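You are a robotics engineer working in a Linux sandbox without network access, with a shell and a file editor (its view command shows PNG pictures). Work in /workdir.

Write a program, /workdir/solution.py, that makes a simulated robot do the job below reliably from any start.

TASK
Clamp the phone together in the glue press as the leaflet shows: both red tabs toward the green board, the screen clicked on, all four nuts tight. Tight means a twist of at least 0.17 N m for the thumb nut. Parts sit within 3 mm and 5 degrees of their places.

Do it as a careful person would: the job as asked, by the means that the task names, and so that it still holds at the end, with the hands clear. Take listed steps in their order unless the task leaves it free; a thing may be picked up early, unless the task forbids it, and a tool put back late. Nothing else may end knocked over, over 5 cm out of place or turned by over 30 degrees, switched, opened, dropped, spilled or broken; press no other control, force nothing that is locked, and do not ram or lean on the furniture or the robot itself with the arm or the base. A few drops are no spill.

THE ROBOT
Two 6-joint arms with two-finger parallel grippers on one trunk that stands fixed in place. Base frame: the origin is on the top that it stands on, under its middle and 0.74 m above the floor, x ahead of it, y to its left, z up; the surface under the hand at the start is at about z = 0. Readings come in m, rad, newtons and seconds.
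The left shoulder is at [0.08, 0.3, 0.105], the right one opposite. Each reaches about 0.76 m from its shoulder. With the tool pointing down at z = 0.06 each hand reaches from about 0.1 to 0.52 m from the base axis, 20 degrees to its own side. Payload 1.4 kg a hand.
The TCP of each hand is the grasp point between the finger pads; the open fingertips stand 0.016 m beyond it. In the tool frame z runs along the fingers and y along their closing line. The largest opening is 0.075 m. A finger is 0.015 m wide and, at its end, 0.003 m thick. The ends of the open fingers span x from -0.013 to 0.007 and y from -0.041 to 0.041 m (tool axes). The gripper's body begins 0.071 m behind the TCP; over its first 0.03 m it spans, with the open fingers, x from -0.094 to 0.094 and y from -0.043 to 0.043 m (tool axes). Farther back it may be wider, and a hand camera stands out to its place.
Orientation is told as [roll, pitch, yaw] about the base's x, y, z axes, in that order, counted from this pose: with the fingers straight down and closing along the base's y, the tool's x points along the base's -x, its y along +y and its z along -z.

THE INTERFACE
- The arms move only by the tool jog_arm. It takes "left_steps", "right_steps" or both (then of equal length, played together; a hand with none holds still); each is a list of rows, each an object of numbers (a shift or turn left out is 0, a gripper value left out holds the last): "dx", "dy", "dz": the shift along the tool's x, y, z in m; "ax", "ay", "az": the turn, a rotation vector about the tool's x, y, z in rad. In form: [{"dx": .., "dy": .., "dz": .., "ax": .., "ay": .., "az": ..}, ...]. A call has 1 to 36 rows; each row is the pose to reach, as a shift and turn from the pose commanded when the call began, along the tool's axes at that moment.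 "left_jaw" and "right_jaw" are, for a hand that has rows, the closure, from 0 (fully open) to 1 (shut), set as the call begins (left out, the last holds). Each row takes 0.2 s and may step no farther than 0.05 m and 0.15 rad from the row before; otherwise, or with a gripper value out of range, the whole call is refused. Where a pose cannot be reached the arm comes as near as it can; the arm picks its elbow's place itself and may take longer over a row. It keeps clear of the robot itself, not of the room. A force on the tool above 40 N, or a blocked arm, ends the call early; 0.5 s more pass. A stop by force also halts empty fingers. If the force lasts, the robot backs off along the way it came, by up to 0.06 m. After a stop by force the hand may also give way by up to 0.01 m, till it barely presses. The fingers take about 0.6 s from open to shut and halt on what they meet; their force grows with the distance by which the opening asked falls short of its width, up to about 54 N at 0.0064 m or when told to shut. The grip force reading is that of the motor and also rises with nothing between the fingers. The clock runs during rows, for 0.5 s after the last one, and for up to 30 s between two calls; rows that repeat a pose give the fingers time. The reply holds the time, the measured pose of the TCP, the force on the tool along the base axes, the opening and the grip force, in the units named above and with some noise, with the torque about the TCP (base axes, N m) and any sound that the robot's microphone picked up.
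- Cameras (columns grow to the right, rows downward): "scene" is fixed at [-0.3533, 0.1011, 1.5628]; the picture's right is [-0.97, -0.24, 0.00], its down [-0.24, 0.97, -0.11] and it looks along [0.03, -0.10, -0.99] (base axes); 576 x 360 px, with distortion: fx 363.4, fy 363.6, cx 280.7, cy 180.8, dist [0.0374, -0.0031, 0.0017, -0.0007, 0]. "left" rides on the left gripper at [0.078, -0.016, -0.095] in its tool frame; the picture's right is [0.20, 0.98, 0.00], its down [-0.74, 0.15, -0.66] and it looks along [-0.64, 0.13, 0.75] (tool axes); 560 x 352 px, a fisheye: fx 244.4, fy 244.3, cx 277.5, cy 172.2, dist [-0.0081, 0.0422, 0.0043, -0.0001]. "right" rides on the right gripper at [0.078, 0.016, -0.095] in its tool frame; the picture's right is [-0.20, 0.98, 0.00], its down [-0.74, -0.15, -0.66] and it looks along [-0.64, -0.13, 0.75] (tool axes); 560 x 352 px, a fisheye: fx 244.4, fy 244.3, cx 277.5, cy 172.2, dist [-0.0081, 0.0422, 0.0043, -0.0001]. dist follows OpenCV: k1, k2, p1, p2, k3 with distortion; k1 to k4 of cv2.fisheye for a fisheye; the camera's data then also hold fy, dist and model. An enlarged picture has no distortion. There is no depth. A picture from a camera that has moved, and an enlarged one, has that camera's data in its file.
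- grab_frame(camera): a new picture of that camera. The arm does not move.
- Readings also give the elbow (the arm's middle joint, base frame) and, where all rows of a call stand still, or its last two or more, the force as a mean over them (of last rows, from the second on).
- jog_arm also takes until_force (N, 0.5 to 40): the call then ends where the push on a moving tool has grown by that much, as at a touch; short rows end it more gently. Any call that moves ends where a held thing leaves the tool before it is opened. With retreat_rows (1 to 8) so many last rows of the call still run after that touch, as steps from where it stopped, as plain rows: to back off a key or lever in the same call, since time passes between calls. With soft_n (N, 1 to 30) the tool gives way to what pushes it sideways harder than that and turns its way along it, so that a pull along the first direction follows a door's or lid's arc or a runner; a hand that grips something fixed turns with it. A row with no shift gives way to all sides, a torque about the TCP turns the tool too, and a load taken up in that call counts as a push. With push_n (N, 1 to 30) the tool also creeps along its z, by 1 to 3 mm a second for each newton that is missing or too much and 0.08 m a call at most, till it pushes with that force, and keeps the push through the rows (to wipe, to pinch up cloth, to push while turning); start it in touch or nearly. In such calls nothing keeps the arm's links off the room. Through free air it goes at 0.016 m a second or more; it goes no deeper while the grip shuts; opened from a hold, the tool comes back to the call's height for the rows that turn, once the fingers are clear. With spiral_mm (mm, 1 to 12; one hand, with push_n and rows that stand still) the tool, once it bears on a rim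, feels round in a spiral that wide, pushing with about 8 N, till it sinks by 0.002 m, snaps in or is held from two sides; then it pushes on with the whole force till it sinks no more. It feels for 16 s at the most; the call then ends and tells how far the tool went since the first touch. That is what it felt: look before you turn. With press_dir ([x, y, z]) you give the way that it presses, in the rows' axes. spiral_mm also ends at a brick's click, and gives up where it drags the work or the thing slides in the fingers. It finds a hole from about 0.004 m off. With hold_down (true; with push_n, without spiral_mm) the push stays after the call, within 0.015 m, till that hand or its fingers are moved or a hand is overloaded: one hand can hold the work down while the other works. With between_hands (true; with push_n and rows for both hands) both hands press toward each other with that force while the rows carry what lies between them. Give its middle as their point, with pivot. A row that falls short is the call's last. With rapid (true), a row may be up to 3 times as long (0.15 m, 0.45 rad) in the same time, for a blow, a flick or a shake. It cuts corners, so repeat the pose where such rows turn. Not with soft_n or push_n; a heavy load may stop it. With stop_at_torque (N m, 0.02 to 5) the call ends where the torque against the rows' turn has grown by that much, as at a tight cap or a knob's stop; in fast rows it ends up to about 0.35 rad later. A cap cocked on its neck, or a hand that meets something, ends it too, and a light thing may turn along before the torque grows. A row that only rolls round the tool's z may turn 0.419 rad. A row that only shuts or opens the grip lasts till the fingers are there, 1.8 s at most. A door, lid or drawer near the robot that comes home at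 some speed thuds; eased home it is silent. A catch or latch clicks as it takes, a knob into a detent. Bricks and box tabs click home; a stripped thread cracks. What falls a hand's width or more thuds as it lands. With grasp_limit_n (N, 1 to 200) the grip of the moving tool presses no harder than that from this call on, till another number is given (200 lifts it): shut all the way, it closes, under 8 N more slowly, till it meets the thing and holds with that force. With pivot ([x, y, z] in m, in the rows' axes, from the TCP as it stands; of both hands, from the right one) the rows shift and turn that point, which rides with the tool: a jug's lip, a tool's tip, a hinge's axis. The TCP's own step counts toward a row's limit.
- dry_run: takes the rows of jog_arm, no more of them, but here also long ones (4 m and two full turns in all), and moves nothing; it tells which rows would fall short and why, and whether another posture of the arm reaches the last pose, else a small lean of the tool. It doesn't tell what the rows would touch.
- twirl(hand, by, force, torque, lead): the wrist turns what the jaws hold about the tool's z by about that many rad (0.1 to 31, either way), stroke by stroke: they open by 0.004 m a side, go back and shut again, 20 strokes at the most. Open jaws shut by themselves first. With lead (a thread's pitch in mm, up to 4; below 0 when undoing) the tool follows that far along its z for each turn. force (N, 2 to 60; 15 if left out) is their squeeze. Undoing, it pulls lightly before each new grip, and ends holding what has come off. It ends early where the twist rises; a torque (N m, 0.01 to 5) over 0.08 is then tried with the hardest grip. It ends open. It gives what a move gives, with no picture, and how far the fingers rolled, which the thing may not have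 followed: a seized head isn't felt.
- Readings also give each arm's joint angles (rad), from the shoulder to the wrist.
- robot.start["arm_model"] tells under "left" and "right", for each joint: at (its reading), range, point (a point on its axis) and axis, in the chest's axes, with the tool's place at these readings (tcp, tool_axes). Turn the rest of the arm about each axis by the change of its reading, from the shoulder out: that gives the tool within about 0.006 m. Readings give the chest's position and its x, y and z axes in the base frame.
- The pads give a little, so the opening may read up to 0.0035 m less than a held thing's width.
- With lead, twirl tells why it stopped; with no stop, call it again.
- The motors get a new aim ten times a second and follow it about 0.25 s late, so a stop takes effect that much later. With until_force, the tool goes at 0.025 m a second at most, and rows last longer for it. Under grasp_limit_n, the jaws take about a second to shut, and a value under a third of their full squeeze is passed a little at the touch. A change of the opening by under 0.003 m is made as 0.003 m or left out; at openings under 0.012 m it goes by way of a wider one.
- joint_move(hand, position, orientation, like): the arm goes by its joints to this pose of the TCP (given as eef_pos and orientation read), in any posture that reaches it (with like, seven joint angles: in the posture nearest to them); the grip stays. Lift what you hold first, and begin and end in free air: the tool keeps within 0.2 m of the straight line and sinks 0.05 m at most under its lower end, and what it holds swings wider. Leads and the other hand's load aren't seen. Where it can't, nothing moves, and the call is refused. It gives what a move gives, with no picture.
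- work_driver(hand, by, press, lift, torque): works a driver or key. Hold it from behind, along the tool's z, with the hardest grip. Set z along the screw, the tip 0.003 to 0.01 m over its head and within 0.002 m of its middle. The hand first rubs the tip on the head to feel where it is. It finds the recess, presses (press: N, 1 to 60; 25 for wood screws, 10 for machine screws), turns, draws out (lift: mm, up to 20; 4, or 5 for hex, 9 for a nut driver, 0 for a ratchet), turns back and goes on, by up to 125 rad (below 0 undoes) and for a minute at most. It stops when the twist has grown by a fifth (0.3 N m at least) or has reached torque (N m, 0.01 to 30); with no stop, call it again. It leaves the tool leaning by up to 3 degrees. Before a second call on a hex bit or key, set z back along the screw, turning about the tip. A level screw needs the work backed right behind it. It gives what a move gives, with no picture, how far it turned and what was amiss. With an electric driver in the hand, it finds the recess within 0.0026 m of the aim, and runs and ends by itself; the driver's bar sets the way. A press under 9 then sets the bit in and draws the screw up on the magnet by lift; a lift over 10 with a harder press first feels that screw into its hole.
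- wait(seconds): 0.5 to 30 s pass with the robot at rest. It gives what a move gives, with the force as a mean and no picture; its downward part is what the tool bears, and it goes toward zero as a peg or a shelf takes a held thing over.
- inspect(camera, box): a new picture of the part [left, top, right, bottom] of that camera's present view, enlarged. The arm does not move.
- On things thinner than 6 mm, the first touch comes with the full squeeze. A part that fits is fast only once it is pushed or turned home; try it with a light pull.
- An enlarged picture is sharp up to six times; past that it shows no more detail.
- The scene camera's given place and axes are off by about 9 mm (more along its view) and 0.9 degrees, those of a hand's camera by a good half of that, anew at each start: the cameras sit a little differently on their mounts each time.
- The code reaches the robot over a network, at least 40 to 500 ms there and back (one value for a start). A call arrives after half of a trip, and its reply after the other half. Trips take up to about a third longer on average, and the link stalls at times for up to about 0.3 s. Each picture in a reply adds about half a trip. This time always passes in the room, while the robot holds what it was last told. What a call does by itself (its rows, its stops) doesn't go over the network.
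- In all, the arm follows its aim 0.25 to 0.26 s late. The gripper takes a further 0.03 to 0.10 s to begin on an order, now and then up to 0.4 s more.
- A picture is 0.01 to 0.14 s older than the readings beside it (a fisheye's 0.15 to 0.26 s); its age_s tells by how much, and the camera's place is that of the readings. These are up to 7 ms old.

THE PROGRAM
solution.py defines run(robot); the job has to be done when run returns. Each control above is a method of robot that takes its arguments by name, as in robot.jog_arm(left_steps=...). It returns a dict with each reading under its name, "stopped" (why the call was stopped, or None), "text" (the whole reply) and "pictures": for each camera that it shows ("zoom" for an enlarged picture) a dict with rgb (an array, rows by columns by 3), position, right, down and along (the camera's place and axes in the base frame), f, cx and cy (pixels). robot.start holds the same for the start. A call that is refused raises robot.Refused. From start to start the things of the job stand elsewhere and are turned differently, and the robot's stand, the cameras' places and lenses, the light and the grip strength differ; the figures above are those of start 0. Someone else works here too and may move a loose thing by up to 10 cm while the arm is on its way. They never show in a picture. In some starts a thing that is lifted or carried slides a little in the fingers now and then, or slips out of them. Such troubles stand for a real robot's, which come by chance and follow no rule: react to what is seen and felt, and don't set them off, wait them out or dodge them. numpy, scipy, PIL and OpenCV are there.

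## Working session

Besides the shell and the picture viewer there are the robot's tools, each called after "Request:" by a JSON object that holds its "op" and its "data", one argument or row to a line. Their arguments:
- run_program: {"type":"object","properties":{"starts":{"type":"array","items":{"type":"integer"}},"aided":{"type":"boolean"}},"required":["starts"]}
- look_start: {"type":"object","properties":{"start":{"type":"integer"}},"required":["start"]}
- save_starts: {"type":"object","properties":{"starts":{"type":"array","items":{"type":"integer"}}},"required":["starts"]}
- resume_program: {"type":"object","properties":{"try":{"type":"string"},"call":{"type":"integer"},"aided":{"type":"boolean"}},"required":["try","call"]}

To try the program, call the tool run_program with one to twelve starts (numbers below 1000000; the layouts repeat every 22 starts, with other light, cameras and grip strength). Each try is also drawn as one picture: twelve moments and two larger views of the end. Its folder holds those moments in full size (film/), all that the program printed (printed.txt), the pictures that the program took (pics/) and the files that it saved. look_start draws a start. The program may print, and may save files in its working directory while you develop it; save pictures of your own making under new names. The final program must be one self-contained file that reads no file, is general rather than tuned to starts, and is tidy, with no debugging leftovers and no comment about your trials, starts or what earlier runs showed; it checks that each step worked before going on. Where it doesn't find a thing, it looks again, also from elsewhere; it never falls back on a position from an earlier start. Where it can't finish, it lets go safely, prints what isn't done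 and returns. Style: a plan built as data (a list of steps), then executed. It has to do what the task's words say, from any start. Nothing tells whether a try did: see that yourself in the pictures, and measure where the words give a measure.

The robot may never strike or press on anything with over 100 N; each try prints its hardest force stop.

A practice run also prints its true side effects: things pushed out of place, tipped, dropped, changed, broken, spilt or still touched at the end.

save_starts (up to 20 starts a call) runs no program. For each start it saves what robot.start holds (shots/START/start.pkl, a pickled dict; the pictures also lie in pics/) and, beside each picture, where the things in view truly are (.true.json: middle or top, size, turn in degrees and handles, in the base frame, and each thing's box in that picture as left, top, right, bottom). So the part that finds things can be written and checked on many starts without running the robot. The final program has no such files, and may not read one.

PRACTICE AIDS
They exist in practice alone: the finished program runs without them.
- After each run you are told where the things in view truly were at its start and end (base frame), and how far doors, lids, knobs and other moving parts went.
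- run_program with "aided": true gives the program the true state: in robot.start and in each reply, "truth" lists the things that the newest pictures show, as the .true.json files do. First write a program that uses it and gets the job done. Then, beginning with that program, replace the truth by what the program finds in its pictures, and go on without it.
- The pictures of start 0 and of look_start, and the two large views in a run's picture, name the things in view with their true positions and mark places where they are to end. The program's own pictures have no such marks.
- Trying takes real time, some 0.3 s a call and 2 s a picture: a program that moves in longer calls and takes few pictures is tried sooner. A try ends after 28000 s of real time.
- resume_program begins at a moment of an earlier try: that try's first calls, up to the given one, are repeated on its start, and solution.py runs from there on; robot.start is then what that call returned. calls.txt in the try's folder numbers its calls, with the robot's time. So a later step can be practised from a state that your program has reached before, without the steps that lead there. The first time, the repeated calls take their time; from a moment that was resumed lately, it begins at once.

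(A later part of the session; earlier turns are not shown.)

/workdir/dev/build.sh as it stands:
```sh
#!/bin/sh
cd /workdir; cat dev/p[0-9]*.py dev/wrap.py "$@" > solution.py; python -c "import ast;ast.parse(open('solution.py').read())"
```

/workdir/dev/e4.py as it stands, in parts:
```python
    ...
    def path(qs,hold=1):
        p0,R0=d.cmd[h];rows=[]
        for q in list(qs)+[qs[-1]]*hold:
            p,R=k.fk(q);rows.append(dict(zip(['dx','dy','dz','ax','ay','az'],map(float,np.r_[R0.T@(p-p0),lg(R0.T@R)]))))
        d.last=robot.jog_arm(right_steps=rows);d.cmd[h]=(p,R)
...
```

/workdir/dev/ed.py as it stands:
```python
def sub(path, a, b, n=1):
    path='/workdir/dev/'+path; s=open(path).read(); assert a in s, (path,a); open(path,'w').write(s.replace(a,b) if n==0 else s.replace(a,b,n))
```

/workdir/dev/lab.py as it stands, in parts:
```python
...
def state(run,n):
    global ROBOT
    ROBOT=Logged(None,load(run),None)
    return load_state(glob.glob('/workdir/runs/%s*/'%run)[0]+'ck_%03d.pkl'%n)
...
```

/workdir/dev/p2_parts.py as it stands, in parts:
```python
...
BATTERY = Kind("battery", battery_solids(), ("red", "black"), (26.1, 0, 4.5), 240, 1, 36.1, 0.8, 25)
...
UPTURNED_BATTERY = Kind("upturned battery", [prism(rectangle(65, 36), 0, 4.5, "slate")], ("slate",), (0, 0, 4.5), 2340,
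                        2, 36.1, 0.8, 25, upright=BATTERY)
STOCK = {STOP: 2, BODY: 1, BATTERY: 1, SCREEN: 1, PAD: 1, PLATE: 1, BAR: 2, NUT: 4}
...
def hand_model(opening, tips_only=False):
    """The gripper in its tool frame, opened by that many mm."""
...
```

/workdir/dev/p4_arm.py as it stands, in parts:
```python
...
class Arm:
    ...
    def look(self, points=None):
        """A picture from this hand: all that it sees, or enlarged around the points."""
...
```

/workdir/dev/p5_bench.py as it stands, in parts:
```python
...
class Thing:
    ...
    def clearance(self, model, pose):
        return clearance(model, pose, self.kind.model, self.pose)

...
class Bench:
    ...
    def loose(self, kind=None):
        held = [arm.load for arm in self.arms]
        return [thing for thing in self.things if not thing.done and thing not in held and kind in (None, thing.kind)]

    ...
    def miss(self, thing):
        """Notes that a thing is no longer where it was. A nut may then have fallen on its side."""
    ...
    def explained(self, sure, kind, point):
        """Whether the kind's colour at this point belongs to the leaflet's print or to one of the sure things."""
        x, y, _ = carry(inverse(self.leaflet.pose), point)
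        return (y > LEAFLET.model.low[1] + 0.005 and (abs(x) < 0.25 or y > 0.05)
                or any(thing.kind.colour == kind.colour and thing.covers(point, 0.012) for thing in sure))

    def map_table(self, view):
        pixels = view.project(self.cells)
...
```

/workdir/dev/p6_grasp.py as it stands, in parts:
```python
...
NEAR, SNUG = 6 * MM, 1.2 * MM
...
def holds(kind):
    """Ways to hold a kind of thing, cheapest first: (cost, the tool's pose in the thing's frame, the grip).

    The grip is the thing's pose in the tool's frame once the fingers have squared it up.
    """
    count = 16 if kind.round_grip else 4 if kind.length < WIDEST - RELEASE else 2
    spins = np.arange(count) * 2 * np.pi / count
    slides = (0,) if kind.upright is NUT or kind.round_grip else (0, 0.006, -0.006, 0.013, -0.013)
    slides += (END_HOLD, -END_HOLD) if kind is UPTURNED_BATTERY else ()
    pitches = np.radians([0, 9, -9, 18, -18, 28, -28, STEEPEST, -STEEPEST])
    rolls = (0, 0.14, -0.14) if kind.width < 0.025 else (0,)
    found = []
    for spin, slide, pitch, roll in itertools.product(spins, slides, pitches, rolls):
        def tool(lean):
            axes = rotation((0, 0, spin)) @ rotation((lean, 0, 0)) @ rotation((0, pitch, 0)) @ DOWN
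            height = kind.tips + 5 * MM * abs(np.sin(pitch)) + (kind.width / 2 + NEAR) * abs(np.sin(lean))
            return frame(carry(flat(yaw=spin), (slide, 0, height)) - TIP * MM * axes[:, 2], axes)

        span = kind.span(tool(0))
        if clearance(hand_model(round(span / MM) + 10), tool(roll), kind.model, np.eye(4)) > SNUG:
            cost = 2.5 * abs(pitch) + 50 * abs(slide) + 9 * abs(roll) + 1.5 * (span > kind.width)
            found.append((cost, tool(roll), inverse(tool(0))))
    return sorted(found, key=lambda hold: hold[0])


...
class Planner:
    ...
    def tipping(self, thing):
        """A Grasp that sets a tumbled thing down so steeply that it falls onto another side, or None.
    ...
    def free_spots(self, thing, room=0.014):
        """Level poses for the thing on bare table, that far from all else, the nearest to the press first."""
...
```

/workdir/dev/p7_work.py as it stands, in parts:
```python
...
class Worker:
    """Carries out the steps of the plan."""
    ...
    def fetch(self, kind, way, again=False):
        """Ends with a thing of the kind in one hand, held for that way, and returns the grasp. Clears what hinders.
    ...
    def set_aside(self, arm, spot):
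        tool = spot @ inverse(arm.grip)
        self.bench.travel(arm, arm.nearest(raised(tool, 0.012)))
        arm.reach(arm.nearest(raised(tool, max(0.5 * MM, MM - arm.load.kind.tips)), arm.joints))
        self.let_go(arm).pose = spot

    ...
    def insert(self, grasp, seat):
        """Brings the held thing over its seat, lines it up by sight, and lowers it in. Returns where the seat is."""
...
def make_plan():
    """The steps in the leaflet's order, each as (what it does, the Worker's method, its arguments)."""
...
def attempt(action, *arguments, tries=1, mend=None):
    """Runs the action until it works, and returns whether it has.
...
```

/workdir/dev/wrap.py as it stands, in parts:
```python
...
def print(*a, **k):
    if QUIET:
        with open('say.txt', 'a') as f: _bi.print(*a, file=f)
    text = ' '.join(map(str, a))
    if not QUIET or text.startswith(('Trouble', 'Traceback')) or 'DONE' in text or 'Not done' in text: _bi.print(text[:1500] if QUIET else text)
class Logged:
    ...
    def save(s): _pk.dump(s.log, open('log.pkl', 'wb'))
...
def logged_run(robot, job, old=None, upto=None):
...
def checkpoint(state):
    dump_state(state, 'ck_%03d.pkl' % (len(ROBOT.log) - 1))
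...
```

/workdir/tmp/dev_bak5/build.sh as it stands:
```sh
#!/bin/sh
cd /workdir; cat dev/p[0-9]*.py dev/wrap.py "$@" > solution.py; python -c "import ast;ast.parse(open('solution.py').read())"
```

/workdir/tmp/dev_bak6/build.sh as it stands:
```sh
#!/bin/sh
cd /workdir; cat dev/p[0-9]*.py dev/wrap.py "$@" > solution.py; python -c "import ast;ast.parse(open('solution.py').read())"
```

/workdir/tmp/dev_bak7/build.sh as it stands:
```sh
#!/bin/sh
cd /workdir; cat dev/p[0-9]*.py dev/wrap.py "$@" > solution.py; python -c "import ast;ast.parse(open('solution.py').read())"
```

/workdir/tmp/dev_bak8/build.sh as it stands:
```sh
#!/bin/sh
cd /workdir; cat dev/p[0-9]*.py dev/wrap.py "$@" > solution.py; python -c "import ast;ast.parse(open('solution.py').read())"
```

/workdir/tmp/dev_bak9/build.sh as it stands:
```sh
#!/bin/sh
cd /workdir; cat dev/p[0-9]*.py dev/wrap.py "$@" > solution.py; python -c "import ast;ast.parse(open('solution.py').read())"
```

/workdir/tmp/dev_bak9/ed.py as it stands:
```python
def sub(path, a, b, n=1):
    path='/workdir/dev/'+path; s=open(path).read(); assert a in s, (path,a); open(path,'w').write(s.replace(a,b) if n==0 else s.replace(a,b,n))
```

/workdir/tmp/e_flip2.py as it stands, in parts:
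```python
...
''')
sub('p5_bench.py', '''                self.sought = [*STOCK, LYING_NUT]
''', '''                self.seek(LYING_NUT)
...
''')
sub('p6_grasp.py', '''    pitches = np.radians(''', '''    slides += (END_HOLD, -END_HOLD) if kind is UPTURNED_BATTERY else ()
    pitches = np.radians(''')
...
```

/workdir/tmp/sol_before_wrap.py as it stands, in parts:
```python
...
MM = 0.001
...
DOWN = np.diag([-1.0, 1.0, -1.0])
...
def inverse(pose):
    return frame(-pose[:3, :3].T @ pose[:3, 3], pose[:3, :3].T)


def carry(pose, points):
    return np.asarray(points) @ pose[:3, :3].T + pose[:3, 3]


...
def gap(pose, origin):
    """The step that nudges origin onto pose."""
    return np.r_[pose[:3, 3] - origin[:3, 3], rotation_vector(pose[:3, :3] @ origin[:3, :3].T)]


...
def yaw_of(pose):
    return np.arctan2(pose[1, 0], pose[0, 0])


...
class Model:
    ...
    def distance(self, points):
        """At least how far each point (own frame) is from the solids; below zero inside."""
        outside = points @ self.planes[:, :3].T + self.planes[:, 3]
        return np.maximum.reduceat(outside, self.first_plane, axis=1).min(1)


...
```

```bash
cd /workdir && cat > tmp/e_flip3.py <<'E'
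from ed import sub
sub('p6_grasp.py', '''        if clearance(hand_model(round(span / MM) + 10), tool(roll), kind.model, np.eye(4)) > SNUG:
''', '''        if (abs(slide) < (kind.length + kind.width - span) / 2
                and clearance(hand_model(round(span / MM) + 10), tool(roll), kind.model, np.eye(4)) > SNUG):
''')
sub('p5_bench.py', '''        x, y, _ = carry(inverse(self.leaflet.pose), point)
        return (y >''', '''        x, y, _ = carry(inverse(self.leaflet.pose), point)
        if kind is UPTURNED_BATTERY and any(thing.kind.model.distance(carry(inverse(thing.pose), point[None]))[0] < 0.012
                                            for thing in self.things if thing.trusted and thing.kind is not kind):
            return True
        return (y >''')
E
PYTHONPATH=dev python tmp/e_flip3.py; cat > tmp/fliptest.py <<'E'
def overturn(worker):
    bench = worker.bench
    for thing in bench.loose(BATTERY): thing.kind = UPTURNED_BATTERY
    bench.sought = [kind for kind in STOCK if kind is not BATTERY] + [UPTURNED_BATTERY]
    grasp = worker.fetch(UPTURNED_BATTERY, worker.planner.tipping)
    say('OVERTURN', grasp.arm.hand, mm(gap(grasp.goal @ inverse(grasp.grip), np.eye(4))))
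    worker.set_aside(grasp.arm, grasp.goal)
    say('OVERTURNED', grasp.arm.reply[grasp.arm.hand + '_contact_force'])
    grasp.arm.look()
    bench.miss(grasp.thing); bench.sought = list(STOCK)
Worker.overturn = overturn
def job(robot, state=None):
    global W
    worker, plan = state or (Worker(robot), make_plan()[:5]); W = worker
    if not state: plan.insert(4, ("overturn", Worker.overturn))
    while plan:
        name, method, *arguments = plan[0]
        say('=====', name, 'cpu %.0f' % _tm.process_time())
        if not attempt(getattr(Worker, method.__name__), worker, *arguments, tries=4, mend=worker.recover):
            break
        plan.pop(0); checkpoint((worker, plan)); ROBOT.save() if ROBOT.real else None
    attempt(worker.withdraw, tries=2, mend=worker.recover)
    say("Not done: " + "; ".join(step[0] for step in plan[:2]) if plan else "DONE", 'cpu %.0f' % _tm.process_time())
def run(robot): logged_run(robot, job)
E
cat tmp/t93.py | head -30; ls runs/033_start59/ runs/031_start40 | grep ck_ | tr '\n' ' '; ls -d runs/02[3-5]*
```

```text
import sys; sys.path.insert(0,'/workdir/dev'); from lab import *; import lab
w,plan=state('031_start40',476); b=w.bench; b.balks=[]
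b.allows=lambda arm,tool:True
nut=b.loose(NUT)[0]; b.things=[nut]
base=[a.errors.copy() for a in b.arms]; cur=(-0.02,0.111)
for pp in [(0.272,-0.09,-90),(0.272,-0.04,-90),(0.272,0.01,-90),(0.272,0.06,-90),(0.272,0.11,-90),(0.272,0.21,-90),(0.342,0.173,-135)]:
    b.press.pose=flat(pp[0],pp[1],0,np.radians(pp[2])); b.leaflet.pose=b.press.pose@flat(y=0.335); b.find_berths()
    for a in b.arms: a.parked=False
    row=[]
    for err in (-0.1,0,0.06,0.09,0.12,0.15,0.18):
        for a,e,c in zip(b.arms,base,cur):
            e=e.copy(); e[1:4]-=(err-c)*np.array([.3,.3,.4]); a.set_errors(e)
        w.planner.known={}; res=[]
        for x,y in ((1,1),(-1,-1),(1,-1),(-1,1)):
            stud=Stud(x*STUD_X,y*STUD_Y); lab.say=lambda *a:None
            suits=w.can_turn(stud); goals=w.planner.turns(NUT,b.press.pose@stud.pose); grip=holds(NUT)[0][2]
            n=sum(bool(suits(a,g,grip) and w.planner.putting(a,nut,g,grip)) for a in b.arms for g in goals)
            res.append((n,max(map(len,stud.sweeps.values()))))
        row.append('%5.2f: %d/%2d'%(err,*min(res)))
    print(pp,' | '.join(row),flush=True)
ck_033.pkl ck_055.pkl ck_076.pkl ck_097.pkl ck_135.pkl ck_157.pkl ck_165.pkl ck_215.pkl ck_237.pkl ck_258.pkl ck_279.pkl ck_344.pkl ck_407.pkl ck_476.pkl ck_033.pkl ck_055.pkl ck_109.pkl runs/023_start0
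runs/023_start1
runs/023_start10
runs/023_start11
runs/023_start12
runs/023_start14
runs/023_start16
runs/023_start17
runs/023_start19
runs/023_start5
runs/023_start6
runs/023_start7
runs/024_start17
runs/024_start18
runs/024_start23
runs/024_start24
runs/024_start26
runs/024_start29
runs/024_start30
runs/024_start33
runs/024_start34
runs/024_start35
runs/024_start36
runs/024_start44
runs/025_start25
runs/025_start27
runs/025_start28
runs/025_start29
runs/025_start31
runs/025_start32
runs/025_start36
runs/025_start37
runs/025_start38
runs/025_start41
runs/025_start51
runs/025_start73
```

```bash
cd /workdir && cat > tmp/t99.py <<'E'
import sys; sys.path.insert(0,'/workdir/dev'); from lab import *; import lab
lab.say=lambda *a:None
rng=np.random.default_rng(0)
for run in ('025_start25','025_start27','025_start73','025_start41','031_start40','025_start36'):
    n=sorted(int(f[-7:-4]) for f in glob.glob('runs/%s/ck_???.pkl'%run))[3]
    w,plan=state(run,n); b=w.bench; b.balks=getattr(b,'balks',[]); bat=b.loose(BATTERY)[0]; bat.kind=UPTURNED_BATTERY
    b.allows=lambda arm,tool:True
    spots=list(itertools.islice(w.planner.free_spots(bat),0,400,57))
    for pose in [bat.pose]+spots:
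        bat.pose=pose; w.planner.known={}; t=time.time(); g=w.planner.tipping(bat)
        if g:
            tool=g.goal@inverse(g.grip)
            print(run[4:],(pose[:2,3]/MM).round(),round(np.degrees(yaw_of(pose))),g.arm.hand,'cost %.1f'%g.cost,'put',(tool[:3,3]/MM).round(),tool[:3,2].round(2),'camera up at take' if g.hold[2,0]>0 else 'CAM DOWN',len(g.hindrances),'%.1fs'%(time.time()-t),flush=True)
        else: print(run[4:],(pose[:2,3]/MM).round(),round(np.degrees(yaw_of(pose))),None,'%.1fs'%(time.time()-t),flush=True)
E
timeout 500 python tmp/t99.py
```

```text
start25 [356. 184.] -165 None 0.6sTraceback (most recent call last):
  File "/workdir/tmp/t99.py", line 10, in <module>
    bat.pose=pose; w.planner.known={}; t=time.time(); g=w.planner.tipping(bat)
                                                        ~~~~~~~~~~~~~~~~~^^^^^
  File "/workdir/dev/p6_grasp.py", line 161, in tipping
    take = self.taking(arm, thing, thing.pose, twin @ hold)
  File "/workdir/dev/p6_grasp.py", line 120, in taking
    return self.stance(arm, pose @ hold, thing, openings)
           ~~~~~~~~~~~^^^^^^^^^^^^^^^^^^^^^^^^^^^^^^^^^^^
  File "/workdir/dev/p6_grasp.py", line 63, in stance
    self.known[key] = self.find_stance(arm, tool, thing, openings, rise)
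                      ~~~~~~~~~~~~~~~~^^^^^^^^^^^^^^^^^^^^^^^^^^^^^^^^^^
  File "/workdir/dev/p6_grasp.py", line 99, in find_stance
    + 4 * self.clutter(tool, opening) + 6 * self.overhangs(hand, tool) + 3 * bench.balked(arm, tool)
                                            ~~~~~~~~~~~~~~^^^^^^^^^^^^
  File "/workdir/dev/p6_grasp.py", line 115, in overhangs
    under = self.bench.cell_index.query(points[points[:, 2] < 0.023, :2])[1]
            ^^^^^^^^^^^^^^^^^^^^^
AttributeError: 'Bench' object has no attribute 'cell_index'
```

```bash
cd /workdir && sed -i 's/    b.allows=lambda/    b.cell_index=cKDTree(b.cells[:,:2]); b.allows=lambda/' tmp/t99.py && timeout 400 python tmp/t99.py
```

```text
start25 [356. 184.] -165 None 0.6s
start25 [270. -30.] 0 left cost 4.4 put [89. 59. 79.] [-0.65 -0.65 -0.41] CAM DOWN 0 1.0s
start25 [120.  60.] 180 None 0.2s
start25 [90. 60.] -90 left cost 7.2 put [89. 59. 79.] [-0.65 -0.65 -0.41] CAM DOWN 0 0.8s
start25 [450.   0.] -45 left cost 4.3 put [89. 59. 79.] [-0.65 -0.65 -0.41] CAM DOWN 0 0.9s
start25 [ 420. -150.] 45 right cost 4.6 put [ 451. -121.   79.] [ 0.65 -0.65 -0.41] CAM DOWN 0 1.5s
start25 [330. 420.] -135 left cost 4.6 put [89. 59. 79.] [-0.65 -0.65 -0.41] CAM DOWN 0 0.7s
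start25 [480. 420.] 45 left cost 4.3 put [89. 59. 79.] [-0.65 -0.65 -0.41] CAM DOWN 0 0.8s
start25 [540. 420.] -135 None 0.0s
start27 [470. 185.] -101 None 0.0s
start27 [240.  90.] 0 left cost 3.6 put [119.  59.  79.] [-0.65 -0.65 -0.41] CAM DOWN 0 0.8s
start27 [ 270. -180.] 180 left cost 4.7 put [119.  59.  79.] [-0.65 -0.65 -0.41] CAM DOWN 0 0.8s
start27 [450. -60.] 0 left cost 3.3 put [119.  59.  79.] [-0.65 -0.65 -0.41] CAM DOWN 0 0.7s
start27 [150. 150.] -45 None 0.1s
start27 [150. 210.] 180 left cost 18.2 put [390. -62.  68.] [-0.   -0.91 -0.41] camera up at take 1 0.4s
start73 [501. 109.] -82 left cost 3.0 put [301. 329.  79.] [ 0.65 -0.65 -0.41] CAM DOWN 0 1.4s
start73 [360.  30.] 45 left cost 3.0 put [301. 329.  79.] [ 0.65 -0.65 -0.41] CAM DOWN 0 1.3s
start73 [ 90. 120.] 135 None 6.5s
start73 [180. 300.] -90 left cost 7.3 put [89. 89. 68.] [-0.65 -0.65 -0.41] camera up at take 0 0.8s
start73 [150. 300.] -45 left cost 21.1 put [89. 89. 68.] [-0.65 -0.65 -0.41] camera up at take 1 0.8s
start73 [240. 360.] -90 left cost 3.4 put [301. 329.  79.] [ 0.65 -0.65 -0.41] CAM DOWN 0 1.5s
start73 [270. 390.] -135 left cost 4.5 put [301. 329.  79.] [ 0.65 -0.65 -0.41] CAM DOWN 0 1.6s
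start73 [300. 450.] 0 left cost 3.1 put [301. 329.  79.] [ 0.65 -0.65 -0.41] CAM DOWN 0 1.7s
start41 [256. 325.] -180 None 0.1s
start41 [270.  60.] 0 left cost 3.1 put [420. 178.  79.] [-0.   -0.91 -0.41] CAM DOWN 0 0.8s
start41 [420.  90.] 90 left cost 3.1 put [420. 178.  79.] [-0.   -0.91 -0.41] CAM DOWN 0 0.8s
start41 [150. -60.] -90 left cost 3.1 put [420. 178.  79.] [-0.   -0.91 -0.41] CAM DOWN 0 0.7s
start41 [390. 300.] -45 left cost 3.1 put [420. 178.  79.] [-0.   -0.91 -0.41] CAM DOWN 0 0.6s
start41 [ 270. -150.] 0 left cost 2.8 put [332.  60.  68.] [ 0.91 -0.   -0.41] camera up at take 0 0.3s
start41 [ 180. -150.] -135 left cost 3.1 put [420. 178.  79.] [-0.   -0.91 -0.41] CAM DOWN 0 0.7s
start41 [390. 360.] 90 left cost 3.1 put [420. 178.  79.] [-0.   -0.91 -0.41] CAM DOWN 0 0.8s
start41 [ 180. -180.] 135 right cost 1.2 put [332.  60.  68.] [ 0.91 -0.   -0.41] camera up at take 0 0.2s
start40 [276. 196.] 7 right cost 11.1 put [120.   2.  68.] [ 0.    0.91 -0.41] camera up at take 0 4.2s
start40 [180.  30.] 45 left cost 19.7 put [ 150. -152.   68.] [-0.   -0.91 -0.41] camera up at take 1 8.0s
start40 [ 120. -120.] -135 None 0.1s
start40 [90. 30.] 0 None 0.1s
start40 [ 150. -240.] 45 None 3.8s
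start36 [178.  84.] -124 left cost 4.3 put [149. 119.  79.] [-0.65 -0.65 -0.41] CAM DOWN 0 1.4s
start36 [150.   0.] 0 None 0.1s
start36 [150. -60.] -135 right cost 6.2 put [89.  1. 79.] [-0.65  0.65 -0.41] CAM DOWN 0 1.6s
start36 [420.   0.] 180 left cost 4.4 put [ 89. -31.  79.] [-0.65 -0.65 -0.41] CAM DOWN 0 1.7s
start36 [120. -60.] 135 right cost 4.3 put [89.  1. 79.] [-0.65  0.65 -0.41] CAM DOWN 0 1.7s
start36 [90.  0.] 0 None 0.1s
start36 [150. 150.] 45 left cost 7.0 put [150.  -2.  68.] [-0.   -0.91 -0.41] camera up at take 0 0.3s
start36 [180. 180.] 180 left cost 8.1 put [ 89. -31.  79.] [-0.65 -0.65 -0.41] CAM DOWN 0 1.9s
start36 [ 120. -150.] 135 right cost 8.0 put [89.  1. 79.] [-0.65  0.65 -0.41] CAM DOWN 0 1.5s
```

```bash
cd /workdir && dev/build.sh tmp/fliptest.py
```

```text
(no output)
```

Request:
{"op": "run_program", "data": {
  "starts": [25,27,73,41,36,59],
  "aided": true
}}

```text
start 25: the program ran to its end; ended at 668 s after 237 calls; force stops 0; side effects: none; picture: runs/034_start25/film.png
truly, at the start (base frame, m): end stop middle [0.391, 0.469, 0.013], turned -110.0 degrees; end stop middle [0.435, 0.106, 0.013], turned 173.0 degrees; open phone body middle [0.183, 0.324, 0.015], turned -97.0 degrees; slim battery middle [0.346, 0.192, 0.01], turned -163.0 degrees; press pad middle [0.139, -0.092, 0.016], turned -114.0 degrees; pressure plate middle [0.197, -0.216, 0.019], turned 78.0 degrees; clamp bar middle [0.29, -0.158, 0.017], turned -24.0 degrees; clamp bar middle [0.336, -0.178, 0.017], turned -24.0 degrees; replacement screen middle [0.278, 0.313, 0.013], turned -97.0 degrees; thumb nut middle [0.464, 0.22, 0.007], turned -168.0 degrees; thumb nut middle [0.411, -0.234, 0.007], turned -173.0 degrees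; parts rest middle [0.275, 0.313, 0.006], turned -97.0 degrees; leaflet middle [0.608, 0.129, 0.133], turned -91.0 degrees; parts rest middle [0.233, -0.134, 0.006], turned -114.0 degrees; scrap tray middle [0.37, 0.61, 0.012], turned -90.0 degrees; cracked lcd middle [0.24, 0.62, 0.015], turned -90.0 degrees
truly, at the end (base frame, m): end stop middle [0.265, 0.043, 0.025], turned -90.0 degrees; end stop middle [0.265, 0.177, 0.025], turned 91.0 degrees; open phone body middle [0.266, 0.11, 0.023], turned -90.0 degrees; slim battery middle [0.097, 0.065, 0.002], turned 46.0 degrees; press pad middle [0.139, -0.092, 0.016], turned -114.0 degrees; pressure plate middle [0.197, -0.216, 0.019], turned 78.0 degrees; clamp bar middle [0.29, -0.158, 0.017], turned -24.0 degrees; clamp bar middle [0.336, -0.178, 0.017], turned -24.0 degrees; replacement screen middle [0.278, 0.313, 0.013], turned -97.0 degrees; thumb nut middle [0.464, 0.22, 0.007], turned -168.0 degrees; thumb nut middle [0.126, 0.123, 0.007], turned -157.0 degrees; thumb nut middle [0.411, -0.234, 0.007], turned -173.0 degrees; cracked lcd middle [0.24, 0.62, 0.015], turned -90.0 degrees; parts rest middle [0.275, 0.313, 0.006], turned -97.0 degrees; scrap tray middle [0.37, 0.61, 0.012], turned -90.0 degrees; parts rest middle [0.233, -0.134, 0.006], turned -114.0 degrees
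Trouble: the phone body is not in the fingers.
Trouble: no battery is to be seen.
Trouble: there is no way to take the upturned battery.
Trouble: there is no way to take the upturned battery.
Trouble: there is no way to take the upturned battery.
[#237 t=668 r=1209] Not done: lay the battery in, its tab toward the board cpu 282

start 27: the program ran to its end; ended at 670 s after 244 calls; force stops 0; side effects: none; picture: runs/034_start27/film.png
truly, at the start (base frame, m): end stop middle [0.43, 0.055, 0.013], turned 26.0 degrees; end stop middle [0.37, -0.143, 0.013], turned 152.0 degrees; open phone body middle [0.232, 0.175, 0.015], turned -90.0 degrees; slim battery middle [0.467, 0.187, 0.008], turned -100.0 degrees; press pad middle [0.233, -0.304, 0.016], turned -82.0 degrees; pressure plate middle [0.154, -0.151, 0.013], turned -92.0 degrees; clamp bar middle [0.396, -0.282, 0.017], turned 8.0 degrees; clamp bar middle [0.446, -0.275, 0.017], turned 8.0 degrees; replacement screen middle [0.328, 0.175, 0.013], turned -90.0 degrees; thumb nut middle [0.164, 0.013, 0.007], turned -38.0 degrees; thumb nut middle [0.37, 0.269, 0.007], turned -91.0 degrees; thumb nut middle [0.089, -0.047, 0.007], turned -115.0 degrees; thumb nut middle [0.068, -0.154, 0.007], turned -149.0 degrees; parts rest middle [0.335, -0.29, 0.006], turned -82.0 degrees; parts rest middle [0.325, 0.175, 0.006], turned -90.0 degrees; scrap tray middle [0.37, 0.46, 0.012], turned -90.0 degrees
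truly, at the end (base frame, m): end stop middle [0.265, 0.027, 0.025], turned 90.0 degrees; end stop middle [0.265, -0.107, 0.025], turned -90.0 degrees; open phone body middle [0.266, -0.04, 0.023], turned -90.0 degrees; slim battery middle [0.265, -0.029, 0.024], turned -90.0 degrees; press pad middle [0.233, -0.304, 0.016], turned -82.0 degrees; pressure plate middle [0.154, -0.151, 0.013], turned -92.0 degrees; clamp bar middle [0.396, -0.282, 0.017], turned 8.0 degrees; clamp bar middle [0.446, -0.275, 0.017], turned 8.0 degrees; replacement screen middle [0.328, 0.179, 0.013], turned -89.0 degrees; thumb nut middle [0.163, -0.046, 0.007], turned -34.0 degrees; thumb nut middle [0.37, 0.269, 0.007], turned -91.0 degrees; thumb nut middle [0.089, -0.047, 0.007], turned -115.0 degrees; thumb nut middle [0.068, -0.154, 0.007], turned -149.0 degrees; handset back cover middle [0.255, 0.66, 0.038], turned -90.0 degrees; scrap tray middle [0.37, 0.46, 0.012], turned -90.0 degrees; parts rest middle [0.335, -0.29, 0.006], turned -82.0 degrees
Trouble: the fingers have missed the upturned battery.
Trouble: no battery is to be seen.
[#244 t=670 r=1149] DONE cpu 236

start 73: the program ran to its end; ended at 738 s after 259 calls; force stops 0; side effects: none; picture: runs/034_start73/film.png
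truly, at the start (base frame, m): end stop middle [0.35, 0.034, 0.013], turned 114.0 degrees; end stop middle [0.417, 0.002, 0.013], turned -45.0 degrees; open phone body middle [0.433, 0.438, 0.015], turned -126.0 degrees; slim battery middle [0.504, 0.1, 0.002], turned -84.0 degrees; press pad middle [0.161, 0.045, 0.016], turned -135.0 degrees; pressure plate middle [0.232, 0.215, 0.013], turned -130.0 degrees; clamp bar middle [0.277, -0.072, 0.017], turned -45.0 degrees; clamp bar middle [0.313, -0.107, 0.017], turned -45.0 degrees; replacement screen middle [0.511, 0.382, 0.013], turned -126.0 degrees; thumb nut middle [0.514, 0.186, 0.007], turned -4.0 degrees; thumb nut middle [0.422, 0.113, 0.007], turned 141.0 degrees; thumb nut middle [0.384, -0.23, 0.007], turned -161.0 degrees; thumb nut middle [0.121, -0.064, 0.007], turned 23.0 degrees; parts rest middle [0.509, 0.384, 0.006], turned -126.0 degrees; parts rest middle [0.233, -0.028, 0.006], turned -135.0 degrees; leaflet middle [0.573, -0.064, 0.133], turned -135.0 degrees
truly, at the end (base frame, m): end stop middle [0.288, 0.126, 0.025], turned -134.0 degrees; end stop middle [0.383, 0.221, 0.025], turned 44.0 degrees; open phone body middle [0.335, 0.174, 0.023], turned -135.0 degrees; slim battery middle [0.343, 0.182, 0.024], turned -135.0 degrees; press pad middle [0.161, 0.045, 0.016], turned -135.0 degrees; pressure plate middle [0.232, 0.215, 0.013], turned -130.0 degrees; clamp bar middle [0.277, -0.072, 0.017], turned -45.0 degrees; clamp bar middle [0.313, -0.107, 0.017], turned -45.0 degrees; replacement screen middle [0.511, 0.382, 0.013], turned -126.0 degrees; thumb nut middle [0.514, 0.186, 0.007], turned -4.0 degrees; thumb nut middle [0.422, 0.113, 0.007], turned 141.0 degrees;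 thumb nut middle [0.384, -0.23, 0.007], turned -161.0 degrees; thumb nut middle [0.121, -0.064, 0.007], turned 23.0 degrees; parts rest middle [0.233, -0.028, 0.006], turned -135.0 degrees; leaflet middle [0.573, -0.064, 0.133], turned -135.0 degrees; parts rest middle [0.509, 0.384, 0.006], turned -126.0 degrees
Trouble: the upturned battery is not where it was.
Trouble: no battery is to be seen.
Trouble: no battery is to be seen.
[#259 t=738 r=1317] DONE cpu 258

start 41: the program ran to its end; ended at 759 s after 268 calls; force stops 0; side effects: none; picture: runs/034_start41/film.png
truly, at the start (base frame, m): end stop middle [0.368, 0.24, 0.013], turned -165.0 degrees; end stop middle [0.331, 0.078, 0.013], turned -95.0 degrees; open phone body middle [0.111, 0.483, 0.015], turned -104.0 degrees; slim battery middle [0.259, 0.33, 0.002], turned 179.0 degrees; press pad middle [0.233, -0.037, 0.016], turned -87.0 degrees; pressure plate middle [0.144, 0.134, 0.019], turned 48.0 degrees; clamp bar middle [0.398, -0.03, 0.017], turned 3.0 degrees; clamp bar middle [0.448, -0.028, 0.017], turned 3.0 degrees; replacement screen middle [0.204, 0.46, 0.013], turned -104.0 degrees; thumb nut middle [0.475, 0.122, 0.007], turned 127.0 degrees; thumb nut middle [0.476, 0.372, 0.007], turned 36.0 degrees; thumb nut middle [0.367, 0.521, 0.007], turned 92.0 degrees; thumb nut middle [0.519, -0.035, 0.007], turned -120.0 degrees; leaflet middle [0.614, 0.21, 0.133], turned -90.0 degrees; parts rest middle [0.201, 0.46, 0.006], turned -104.0 degrees; parts rest middle [0.336, -0.033, 0.006], turned -87.0 degrees
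truly, at the end (base frame, m): end stop middle [0.265, 0.277, 0.025], turned 90.0 degrees; end stop middle [0.265, 0.143, 0.025], turned -91.0 degrees; open phone body middle [0.265, 0.211, 0.023], turned -90.0 degrees; slim battery middle [0.265, 0.222, 0.024], turned -90.0 degrees; press pad middle [0.233, -0.037, 0.016], turned -87.0 degrees; pressure plate middle [0.144, 0.134, 0.019], turned 48.0 degrees; clamp bar middle [0.398, -0.03, 0.017], turned 3.0 degrees; clamp bar middle [0.448, -0.028, 0.017], turned 3.0 degrees; replacement screen middle [0.204, 0.46, 0.013], turned -104.0 degrees; thumb nut middle [0.475, 0.122, 0.007], turned 127.0 degrees; thumb nut middle [0.476, 0.372, 0.007], turned 36.0 degrees; parts rest middle [0.201, 0.46, 0.006], turned -104.0 degrees; cracked lcd middle [0.24, 0.72, 0.015], turned -90.0 degrees; parts rest middle [0.24, 0.72, 0.006], turned -90.0 degrees; scrap tray middle [0.37, 0.71, 0.012], turned -90.0 degrees
Trouble: the end stop is not in the fingers.
Trouble: no battery is to be seen.
Trouble: the fingers did not get down beside the upturned battery.
[#268 t=758 r=1283] DONE cpu 238

start 36: the program ran to its end; ended at 545 s after 178 calls; force stops 0; side effects: none; picture: runs/034_start36/film.png
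truly, at the start (base frame, m): end stop middle [0.36, 0.143, 0.013], turned 81.0 degrees; end stop middle [0.379, 0.004, 0.013], turned 174.0 degrees; open phone body middle [0.243, 0.264, 0.015], turned -92.0 degrees; slim battery middle [0.172, 0.088, 0.008], turned -124.0 degrees; press pad middle [0.202, -0.258, 0.016], turned -89.0 degrees; pressure plate middle [0.283, -0.301, 0.022], turned -88.0 degrees; clamp bar middle [0.367, -0.255, 0.017], turned 1.0 degrees; clamp bar middle [0.417, -0.254, 0.017], turned 1.0 degrees; replacement screen middle [0.339, 0.26, 0.013], turned -92.0 degrees; thumb nut middle [0.266, 0.154, 0.007], turned -47.0 degrees; thumb nut middle [0.375, 0.083, 0.007], turned -79.0 degrees; thumb nut middle [0.356, -0.135, 0.007], turned -168.0 degrees; parts rest middle [0.336, 0.26, 0.006], turned -92.0 degrees; parts rest middle [0.305, -0.256, 0.006], turned -89.0 degrees; scrap tray middle [0.37, 0.51, 0.012], turned -90.0 degrees; cracked lcd middle [0.24, 0.52, 0.015], turned -90.0 degrees
truly, at the end (base frame, m): end stop middle [0.265, 0.077, 0.025], turned 90.0 degrees; end stop middle [0.265, -0.057, 0.025], turned -91.0 degrees; open phone body middle [0.265, 0.011, 0.023], turned -90.0 degrees; slim battery middle [0.152, 0.127, 0.002], turned -133.0 degrees; press pad middle [0.202, -0.258, 0.016], turned -89.0 degrees; pressure plate middle [0.283, -0.301, 0.022], turned -88.0 degrees; clamp bar middle [0.367, -0.255, 0.017], turned 1.0 degrees; clamp bar middle [0.417, -0.254, 0.017], turned 1.0 degrees; replacement screen middle [0.339, 0.26, 0.013], turned -92.0 degrees; thumb nut middle [0.266, 0.154, 0.007], turned -47.0 degrees; thumb nut middle [0.375, 0.083, 0.007], turned -79.0 degrees; thumb nut middle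 [0.039, -0.091, 0.007], turned -156.0 degrees; cracked lcd middle [0.24, 0.52, 0.015], turned -90.0 degrees; parts rest middle [0.24, 0.52, 0.006], turned -90.0 degrees; scrap tray middle [0.37, 0.51, 0.012], turned -90.0 degrees; handset back cover middle [0.255, 0.71, 0.038], turned -90.0 degrees
Trouble: no battery is to be seen.
Trouble: there is no way to take the upturned battery.
Trouble: there is no way to take the upturned battery.
Trouble: there is no way to take the upturned battery.
[#178 t=545 r=978] Not done: lay the battery in, its tab toward the board cpu 225

start 59: the program ran to its end; ended at 721 s after 266 calls; force stops 0; side effects: none; picture: runs/034_start59/film.png
truly, at the start (base frame, m): end stop middle [0.436, 0.129, 0.013], turned -152.0 degrees; end stop middle [0.475, -0.018, 0.013], turned 11.0 degrees; open phone body middle [0.202, 0.377, 0.015], turned -107.0 degrees; slim battery middle [0.278, 0.202, 0.014], turned 17.0 degrees; press pad middle [0.24, -0.135, 0.016], turned -95.0 degrees; pressure plate middle [0.332, -0.143, 0.025], turned -95.0 degrees; clamp bar middle [0.404, -0.149, 0.017], turned -5.0 degrees; clamp bar middle [0.454, -0.154, 0.017], turned -5.0 degrees; replacement screen middle [0.293, 0.349, 0.013], turned -107.0 degrees; thumb nut middle [0.384, 0.057, 0.007], turned 173.0 degrees; thumb nut middle [0.14, 0.226, 0.007], turned -164.0 degrees; thumb nut middle [0.335, -0.008, 0.007], turned -57.0 degrees; thumb nut middle [0.407, 0.204, 0.007], turned -168.0 degrees; parts rest middle [0.29, 0.349, 0.006], turned -107.0 degrees; parts rest middle [0.342, -0.144, 0.006], turned -95.0 degrees; leaflet middle [0.614, 0.11, 0.133], turned -90.0 degrees
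truly, at the end (base frame, m): end stop middle [0.265, 0.043, 0.025], turned -90.0 degrees; end stop middle [0.265, 0.177, 0.025], turned 90.0 degrees; open phone body middle [0.265, 0.11, 0.023], turned -90.0 degrees; slim battery middle [0.265, 0.122, 0.024], turned -90.0 degrees; press pad middle [0.24, -0.135, 0.016], turned -95.0 degrees; pressure plate middle [0.332, -0.143, 0.025], turned -95.0 degrees; clamp bar middle [0.404, -0.149, 0.017], turned -5.0 degrees; clamp bar middle [0.454, -0.154, 0.017], turned -5.0 degrees; replacement screen middle [0.293, 0.349, 0.013], turned -107.0 degrees; thumb nut middle [0.384, 0.057, 0.007], turned 173.0 degrees; thumb nut middle [0.14, 0.226, 0.007], turned -164.0 degrees; thumb nut middle [0.335, -0.008, 0.007], turned -57.0 degrees; thumb nut middle [0.407, 0.204, 0.007], turned -168.0 degrees; cracked lcd middle [0.24, 0.62, 0.015], turned -90.0 degrees; parts rest middle [0.24, 0.62, 0.006], turned -90.0 degrees; parts rest middle [0.29, 0.349, 0.006], turned -107.0 degrees
Trouble: the phone body is not in the fingers.
Trouble: no battery is to be seen.
[#266 t=721 r=1337] DONE cpu 307
```

```bash
cd /workdir && cp tmp/final_v2.py solution.py; for s in 25 36 27 73 41 59; do echo "--- $s"; sed -n '/===== overturn/,$p' runs/034_start$s/say.txt | grep -E "OVERTURN|Trouble|plan |=====|upturned|grip |close " | cut -c1-175 | head -24; done
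```

```text
--- 25
[#144 t=387 r=814] ===== overturn cpu 190
[#144 t=387 r=822] plan left upturned battery relay to [300.   -30.     0.     0.    -0.   180.01] cost 0.40 hold [  0.     0.    16.8    0.    -0.   180.01] open 0.0501
[#149 t=417 r=868]   close 1.0 140 [ 0.92  0.64  0.12 -0.54  3.4   0.47] at [ 345.75  193.83    5.85  -18.81    2.95 -163.13] f 928
[#152 t=423 r=873]   grip 0.0353 22.7 [-0.12  0.   -1.05  0.   -0.14  0.  ]
[#157 t=433 r=889] plan left upturned battery direct cost 4.13 hold [ 35.85  -0.    16.49  58.61  -0.   170.21] open 0.0501
[#162 t=447 r=912]   close 0.94 132 [-1.44  0.68 -0.51  0.26 -0.4  -0.1 ] at [300.7  -28.82  -1.     0.07   0.38 179.72] f 930
[#166 t=454 r=918]   grip 0.035 22.5 [1.25 0.   0.26 0.   0.36 0.  ]
[#167 t=456 r=921] OVERTURN left [  88.93   58.93   79.3    44.41 -107.22   28.84]
[#172 t=468 r=935] OVERTURNED [1.0, 0.3, -2.3]
[#173 t=468 r=937] ===== lay the battery in, its tab toward the board cpu 214
Trouble: no battery is to be seen.
     upturned battery [531. 282.  31.   3.   2.  60.] merit 15 NEW GONE []
Trouble: there is no way to take the upturned battery.
Trouble: there is no way to take the upturned battery.
Trouble: there is no way to take the upturned battery.
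--- 36
[#100 t=280 r=550] ===== overturn cpu 114
[#100 t=280 r=553] plan left upturned battery direct cost 4.45 hold [-35.85   0.    16.49  -0.   -38.    -0.  ] open 0.0501
[#104 t=294 r=569]   close 0.87 122 [-0.25  1.35  1.57 -1.97  1.54 -0.54] at [ 175.18   84.95    5.24   11.02   -6.29 -124.55] f 934
[#108 t=302 r=575]   grip 0.035 21.8 [ 0.41  0.    0.16  0.   -0.22  0.  ]
[#109 t=303 r=578] OVERTURN left [ 148.93  118.93   79.3    44.41 -107.22   28.84]
[#114 t=319 r=599] OVERTURNED [0.3, 0.2, -2.3]
[#115 t=319 r=601] ===== lay the battery in, its tab toward the board cpu 120
Trouble: no battery is to be seen.
     upturned battery [  94. -355.    8.   -2.    3.   93.] merit 9 NEW GONE ['thumb nut']
Trouble: there is no way to take the upturned battery.
Trouble: there is no way to take the upturned battery.
Trouble: there is no way to take the upturned battery.
--- 27
[#103 t=276 r=555] ===== overturn cpu 113
[#103 t=276 r=568] plan left upturned battery relay to [390.   -30.     0.     0.     0.   -90.01] cost 3.50 hold [ -0.    -3.85  16.49  29.75 -29.75  86.39] open 0.075
[#107 t=305 r=603]   close 0.86 121 [-0.29 -0.42 -2.58  2.42  0.52  1.66] at [473.52 189.41  -0.48 -16.93  24.06 -94.74] f 930
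[#111 t=314 r=614]   grip 0.0 4.2 [-0.33  0.   -0.88  0.    0.14 -0.  ]
Trouble: the fingers have missed the upturned battery.
[#115 t=319 r=642] plan left upturned battery relay to [390.   -30.     0.     0.     0.   -90.01] cost 4.56 hold [ -0.    -7.51  17.27  21.95 -21.95  88.05] open 0.075
[#120 t=347 r=684]   close 0.81 113 [-1.19  0.38 -1.3  -3.5  -8.96 -0.55] at [475.39 196.66  -4.1   -5.54   9.61 -98.23] f 842
[#123 t=352 r=691]   grip 0.0644 21.0 [-0.67  0.    1.04  0.   -0.14 -0.  ]
[#128 t=362 r=706] plan left upturned battery direct cost 3.00 hold [-35.85   0.    16.49  -0.   -38.    -0.  ] open 0.0501
[#133 t=378 r=736]   close 0.91 127 [-2.02  0.92  0.15 -0.41  0.13 -0.1 ] at [383.25 -31.47  -2.85  -0.4    0.04 -93.11] f 924
[#137 t=384 r=743]   grip 0.0352 21.6 [1.61 0.   0.26 0.   0.3  0.  ]
[#138 t=386 r=745] OVERTURN left [ 118.93   58.93   79.3    44.41 -107.22   28.84]
[#143 t=398 r=762] OVERTURNED [-0.2, 0.0, -1.0]
[#144 t=398 r=764] ===== lay the battery in, its tab toward the board cpu 166
Trouble: no battery is to be seen.
     upturned battery [133.  40.  -3.  -1.   0.   9.] merit 59 NEW GONE []
[#185 t=512 r=952] plan left upturned battery relay to [390.   -30.     0.     0.     0.    90.01] cost 1.25 hold [  7.51  -0.    17.27  43.55  -0.   174.67] open 0.0501
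[#189 t=536 r=984]   close 0.99 139 [-0.3   0.48 -1.57  0.04  1.19  0.29] at [131.29  39.9   -1.19   0.22   0.5    9.16] f 926
[#193 t=543 r=989]   grip 0.0352 21.5 [1.61 0.   0.76 0.   0.22 0.  ]
[#198 t=554 r=1001] plan right upturned battery direct cost 1.15 hold [ -35.85    0.     16.49   58.61   -0.   -170.21] open 0.0501
[#205 t=575 r=1025]   close 1.0 134 [-0.98  1.33 -3.11  1.55 -0.66  0.07] at [390.52 -29.64  -3.94  -0.11  -0.29  89.48] f 869
[#209 t=581 r=1030]   grip 0.0352 23.0 [-1.87  0.    0.68  0.   -0.24 -0.  ]
[#218 t=603 r=1060] plan right battery direct cost 1.24 hold [  2.5   -0.    17.39  14.12  -0.   179.46] open 0.0501
[#222 t=620 r=1079]   close 1.0 166 [ 0.24 -0.81 -1.1   1.08  1.01 -0.25] at [387.29 -33.77  -0.71   0.16   0.3  -93.6 ] f 930
--- 73
[#101 t=273 r=585] ===== overturn cpu 111
[#101 t=273 r=590] plan left upturned battery direct cost 3.00 hold [-35.85   0.    16.49  -0.   -38.    -0.  ] open 0.0501
[#103 t=283 r=607] plan left upturned battery direct cost 3.00 hold [-35.85   0.    16.49  -0.   -38.    -0.  ] open 0.0501
Trouble: the upturned battery is not where it was.
[#113 t=309 r=651] plan left upturned battery direct cost 4.50 hold [-35.85   0.    16.49  -0.   -38.    -0.  ] open 0.0501
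[#116 t=320 r=677] plan left upturned battery direct cost 4.50 hold [-35.85   0.    16.49  -0.   -38.    -0.  ] open 0.0501
[#120 t=337 r=700]   close 0.99 139 [ 0.05 -1.41 -0.76 -0.6  -0.2   0.16] at [510.97  99.16  -0.49  -0.05  -0.51 -83.04] f 925
[#124 t=344 r=708]   grip 0.035 21.9 [ 0.86  0.    0.58  0.   -0.03  0.  ]
[#125 t=346 r=711] OVERTURN left [510.   118.49  79.3   86.56 -86.56  56.21]
[#130 t=360 r=733] OVERTURNED [3.7, 1.2, -0.1]
[#131 t=360 r=735] ===== lay the battery in, its tab toward the board cpu 147
Trouble: no battery is to be seen.
Trouble: no battery is to be seen.
     upturned battery [528. 124.   3.   4.   1.  75.] merit 37 NEW GONE []
[#190 t=527 r=1017] plan left upturned battery relay to [390.  30.   0.   0.   0.   0.] cost 2.46 hold [  0.     4.94  17.56 -14.13 -14.13 -89.2 ] open 0.075
[#195 t=568 r=1064]   close 0.99 139 [-0.85 -0.79 -0.13 -0.62 -0.91 -0.22] at [531.06 124.48   1.1    0.06   0.18  74.11] f 845
[#199 t=576 r=1070]   grip 0.064 25.0 [ 1.34  0.    0.73 -0.    0.05  0.  ]
[#205 t=589 r=1088] plan left upturned battery direct cost 3.00 hold [-35.85   0.    16.49  -0.   -38.    -0.  ] open 0.0501
[#210 t=605 r=1107]   close 0.96 134 [ 2.35  2.23 -1.57  0.32 -0.35  0.17] at [394.03  30.16  -0.47  -0.44  -0.1   -0.04] f 930
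[#214 t=613 r=1113]   grip 0.035 25.3 [1.05 0.   1.11 0.   0.27 0.  ]
[#223 t=634 r=1142] plan left battery direct cost 0.84 hold [  0.     0.    16.8    0.    -0.   180.01] open 0.0501
[#227 t=648 r=1160]   close 1.0 170 [-0.83 -0.12 -0.43 -0.39 -0.06  0.16] at [288.21 343.02   0.6    1.04  -0.81 135.27] f 927
[#230 t=655 r=1166]   grip 0.035 21.7 [-1.19  0.   -1.06  0.   -0.19  0.  ]
--- 41
[#123 t=338 r=657] ===== overturn cpu 130
[#123 t=338 r=673] plan left upturned battery relay to [270.  60.   0.   0.   0.   0.] cost 1.50 hold [  0.     0.    16.8    0.     0.   -90.01] open 0.075
[#127 t=362 r=706]   close 0.99 89 [ 0.61 -1.23  0.81  0.27 -0.4  -0.25] at [ 257.46  329.34   -1.45   -0.13   -0.02 -179.44] f 854
[#130 t=369 r=712]   grip 0.0644 21.1 [-1.5   0.    0.54  0.   -0.21  0.  ]
[#136 t=386 r=739] plan left upturned battery direct cost 3.00 hold [-35.85   0.    16.49  -0.   -38.    -0.  ] open 0.0501
[#141 t=401 r=767]   close 0.93 130 [ 1.19  1.95  0.2  -0.01 -0.44  0.45] at [273.28  60.46   0.2   -0.79  -0.14   0.16] f 923
[#145 t=409 r=775]   grip 0.035 22.9 [0.61 0.   0.86 0.   0.16 0.  ]
[#146 t=411 r=778] OVERTURN left [420.    88.49  79.3   86.56 -86.56  56.21]
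[#150 t=423 r=794] OVERTURNED [1.9, 0.4, -1.6]
[#151 t=423 r=797] ===== lay the battery in, its tab toward the board cpu 154
Trouble: no battery is to be seen.
     upturned battery [424. 101.  -6.   1.   1.  90.] merit 45 NEW GONE []
[#200 t=570 r=1019] plan left upturned battery direct cost 0.25 hold [35.85  0.   16.49  0.   38.    0.  ] open 0.0501
[#204 t=588 r=1040]   close 1.0 137 [-1.16  0.16 -1.84 -1.59 -2.79  0.4 ] at [419.54 100.5   -0.8   -1.27   0.38  90.42] f 852
Trouble: the fingers did not get down beside the upturned battery.
[#214 t=604 r=1058] plan left upturned battery direct cost 1.58 hold [35.85  0.   16.49  0.   38.    0.  ] open 0.0501
[#218 t=619 r=1077]   close 1.0 137 [-0.41  0.07 -1.78 -2.01 -1.58  0.39] at [419.97 100.5   -0.67  -1.01   0.3   90.37] f 845
[#223 t=629 r=1085]   grip 0.035 23.1 [-2.37  0.    1.63  0.   -0.15  0.  ]
[#232 t=652 r=1114] plan left battery direct cost 0.84 hold [ 0.   0.  16.8  0.   0.   0. ] open 0.0501
[#236 t=668 r=1135]   close 1.0 159 [ 1.01 -1.49 -0.23  0.37  1.73  0.14] at [339.74  51.27   2.34  -0.27   0.7    8.77] f 926
[#239 t=676 r=1141]   grip 0.0353 21.9 [-0.68  0.   -1.39  0.    0.09  0.  ]
--- 59
[#157 t=420 r=899] ===== overturn cpu 226
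[#157 t=420 r=900] plan right upturned battery direct cost 5.20 hold [-35.85   0.    16.49  -0.   -38.    -0.  ] open 0.0501
[#161 t=432 r=917]   close 0.85 119 [-0.14 -0.84  0.94  0.03  0.01 -0.13] at [269.32 -31.37  -1.41  -0.68   0.82   0.33] f 930
[#165 t=439 r=924]   grip 0.035 21.6 [ 0.34  0.    0.6   0.   -0.02  0.  ]
[#166 t=440 r=925] OVERTURN right [ 148.93    1.07   79.3   -44.41 -107.22  -28.84]
[#170 t=450 r=937] OVERTURNED [0.8, -0.2, -1.4]
[#171 t=450 r=939] ===== lay the battery in, its tab toward the board cpu 231
Trouble: no battery is to be seen.
     upturned battery [159.  -9.   3.   0.  -5. 129.] merit 32 NEW GONE []
[#217 t=589 r=1131] plan right upturned battery direct cost 3.35 hold [-35.85   0.    16.49  -0.   -38.    -0.  ] open 0.0501
[#221 t=602 r=1146]   close 0.99 138 [-0.94 -3.08  1.16  0.35  1.06 -0.04] at [153.78  -7.14  -1.24   0.42  -0.74 129.57] f 930
[#225 t=609 r=1153]   grip 0.035 26.9 [ 1.6   0.    0.63  0.   -0.07  0.  ]
[#233 t=628 r=1191] plan right battery direct cost 1.89 hold [  2.5   -0.    17.39  14.12  -0.   179.46] open 0.0501
[#238 t=653 r=1229]   close 1.0 169 [ 1.1  -0.68 -0.34 -0.5  -0.56 -0.31] at [158.5   -6.08   0.2    1.32   0.28 135.88] f 928
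[#241 t=659 r=1236]   grip 0.035 21.0 [ 0.61  0.   -0.53  0.    0.04  0.  ]
```

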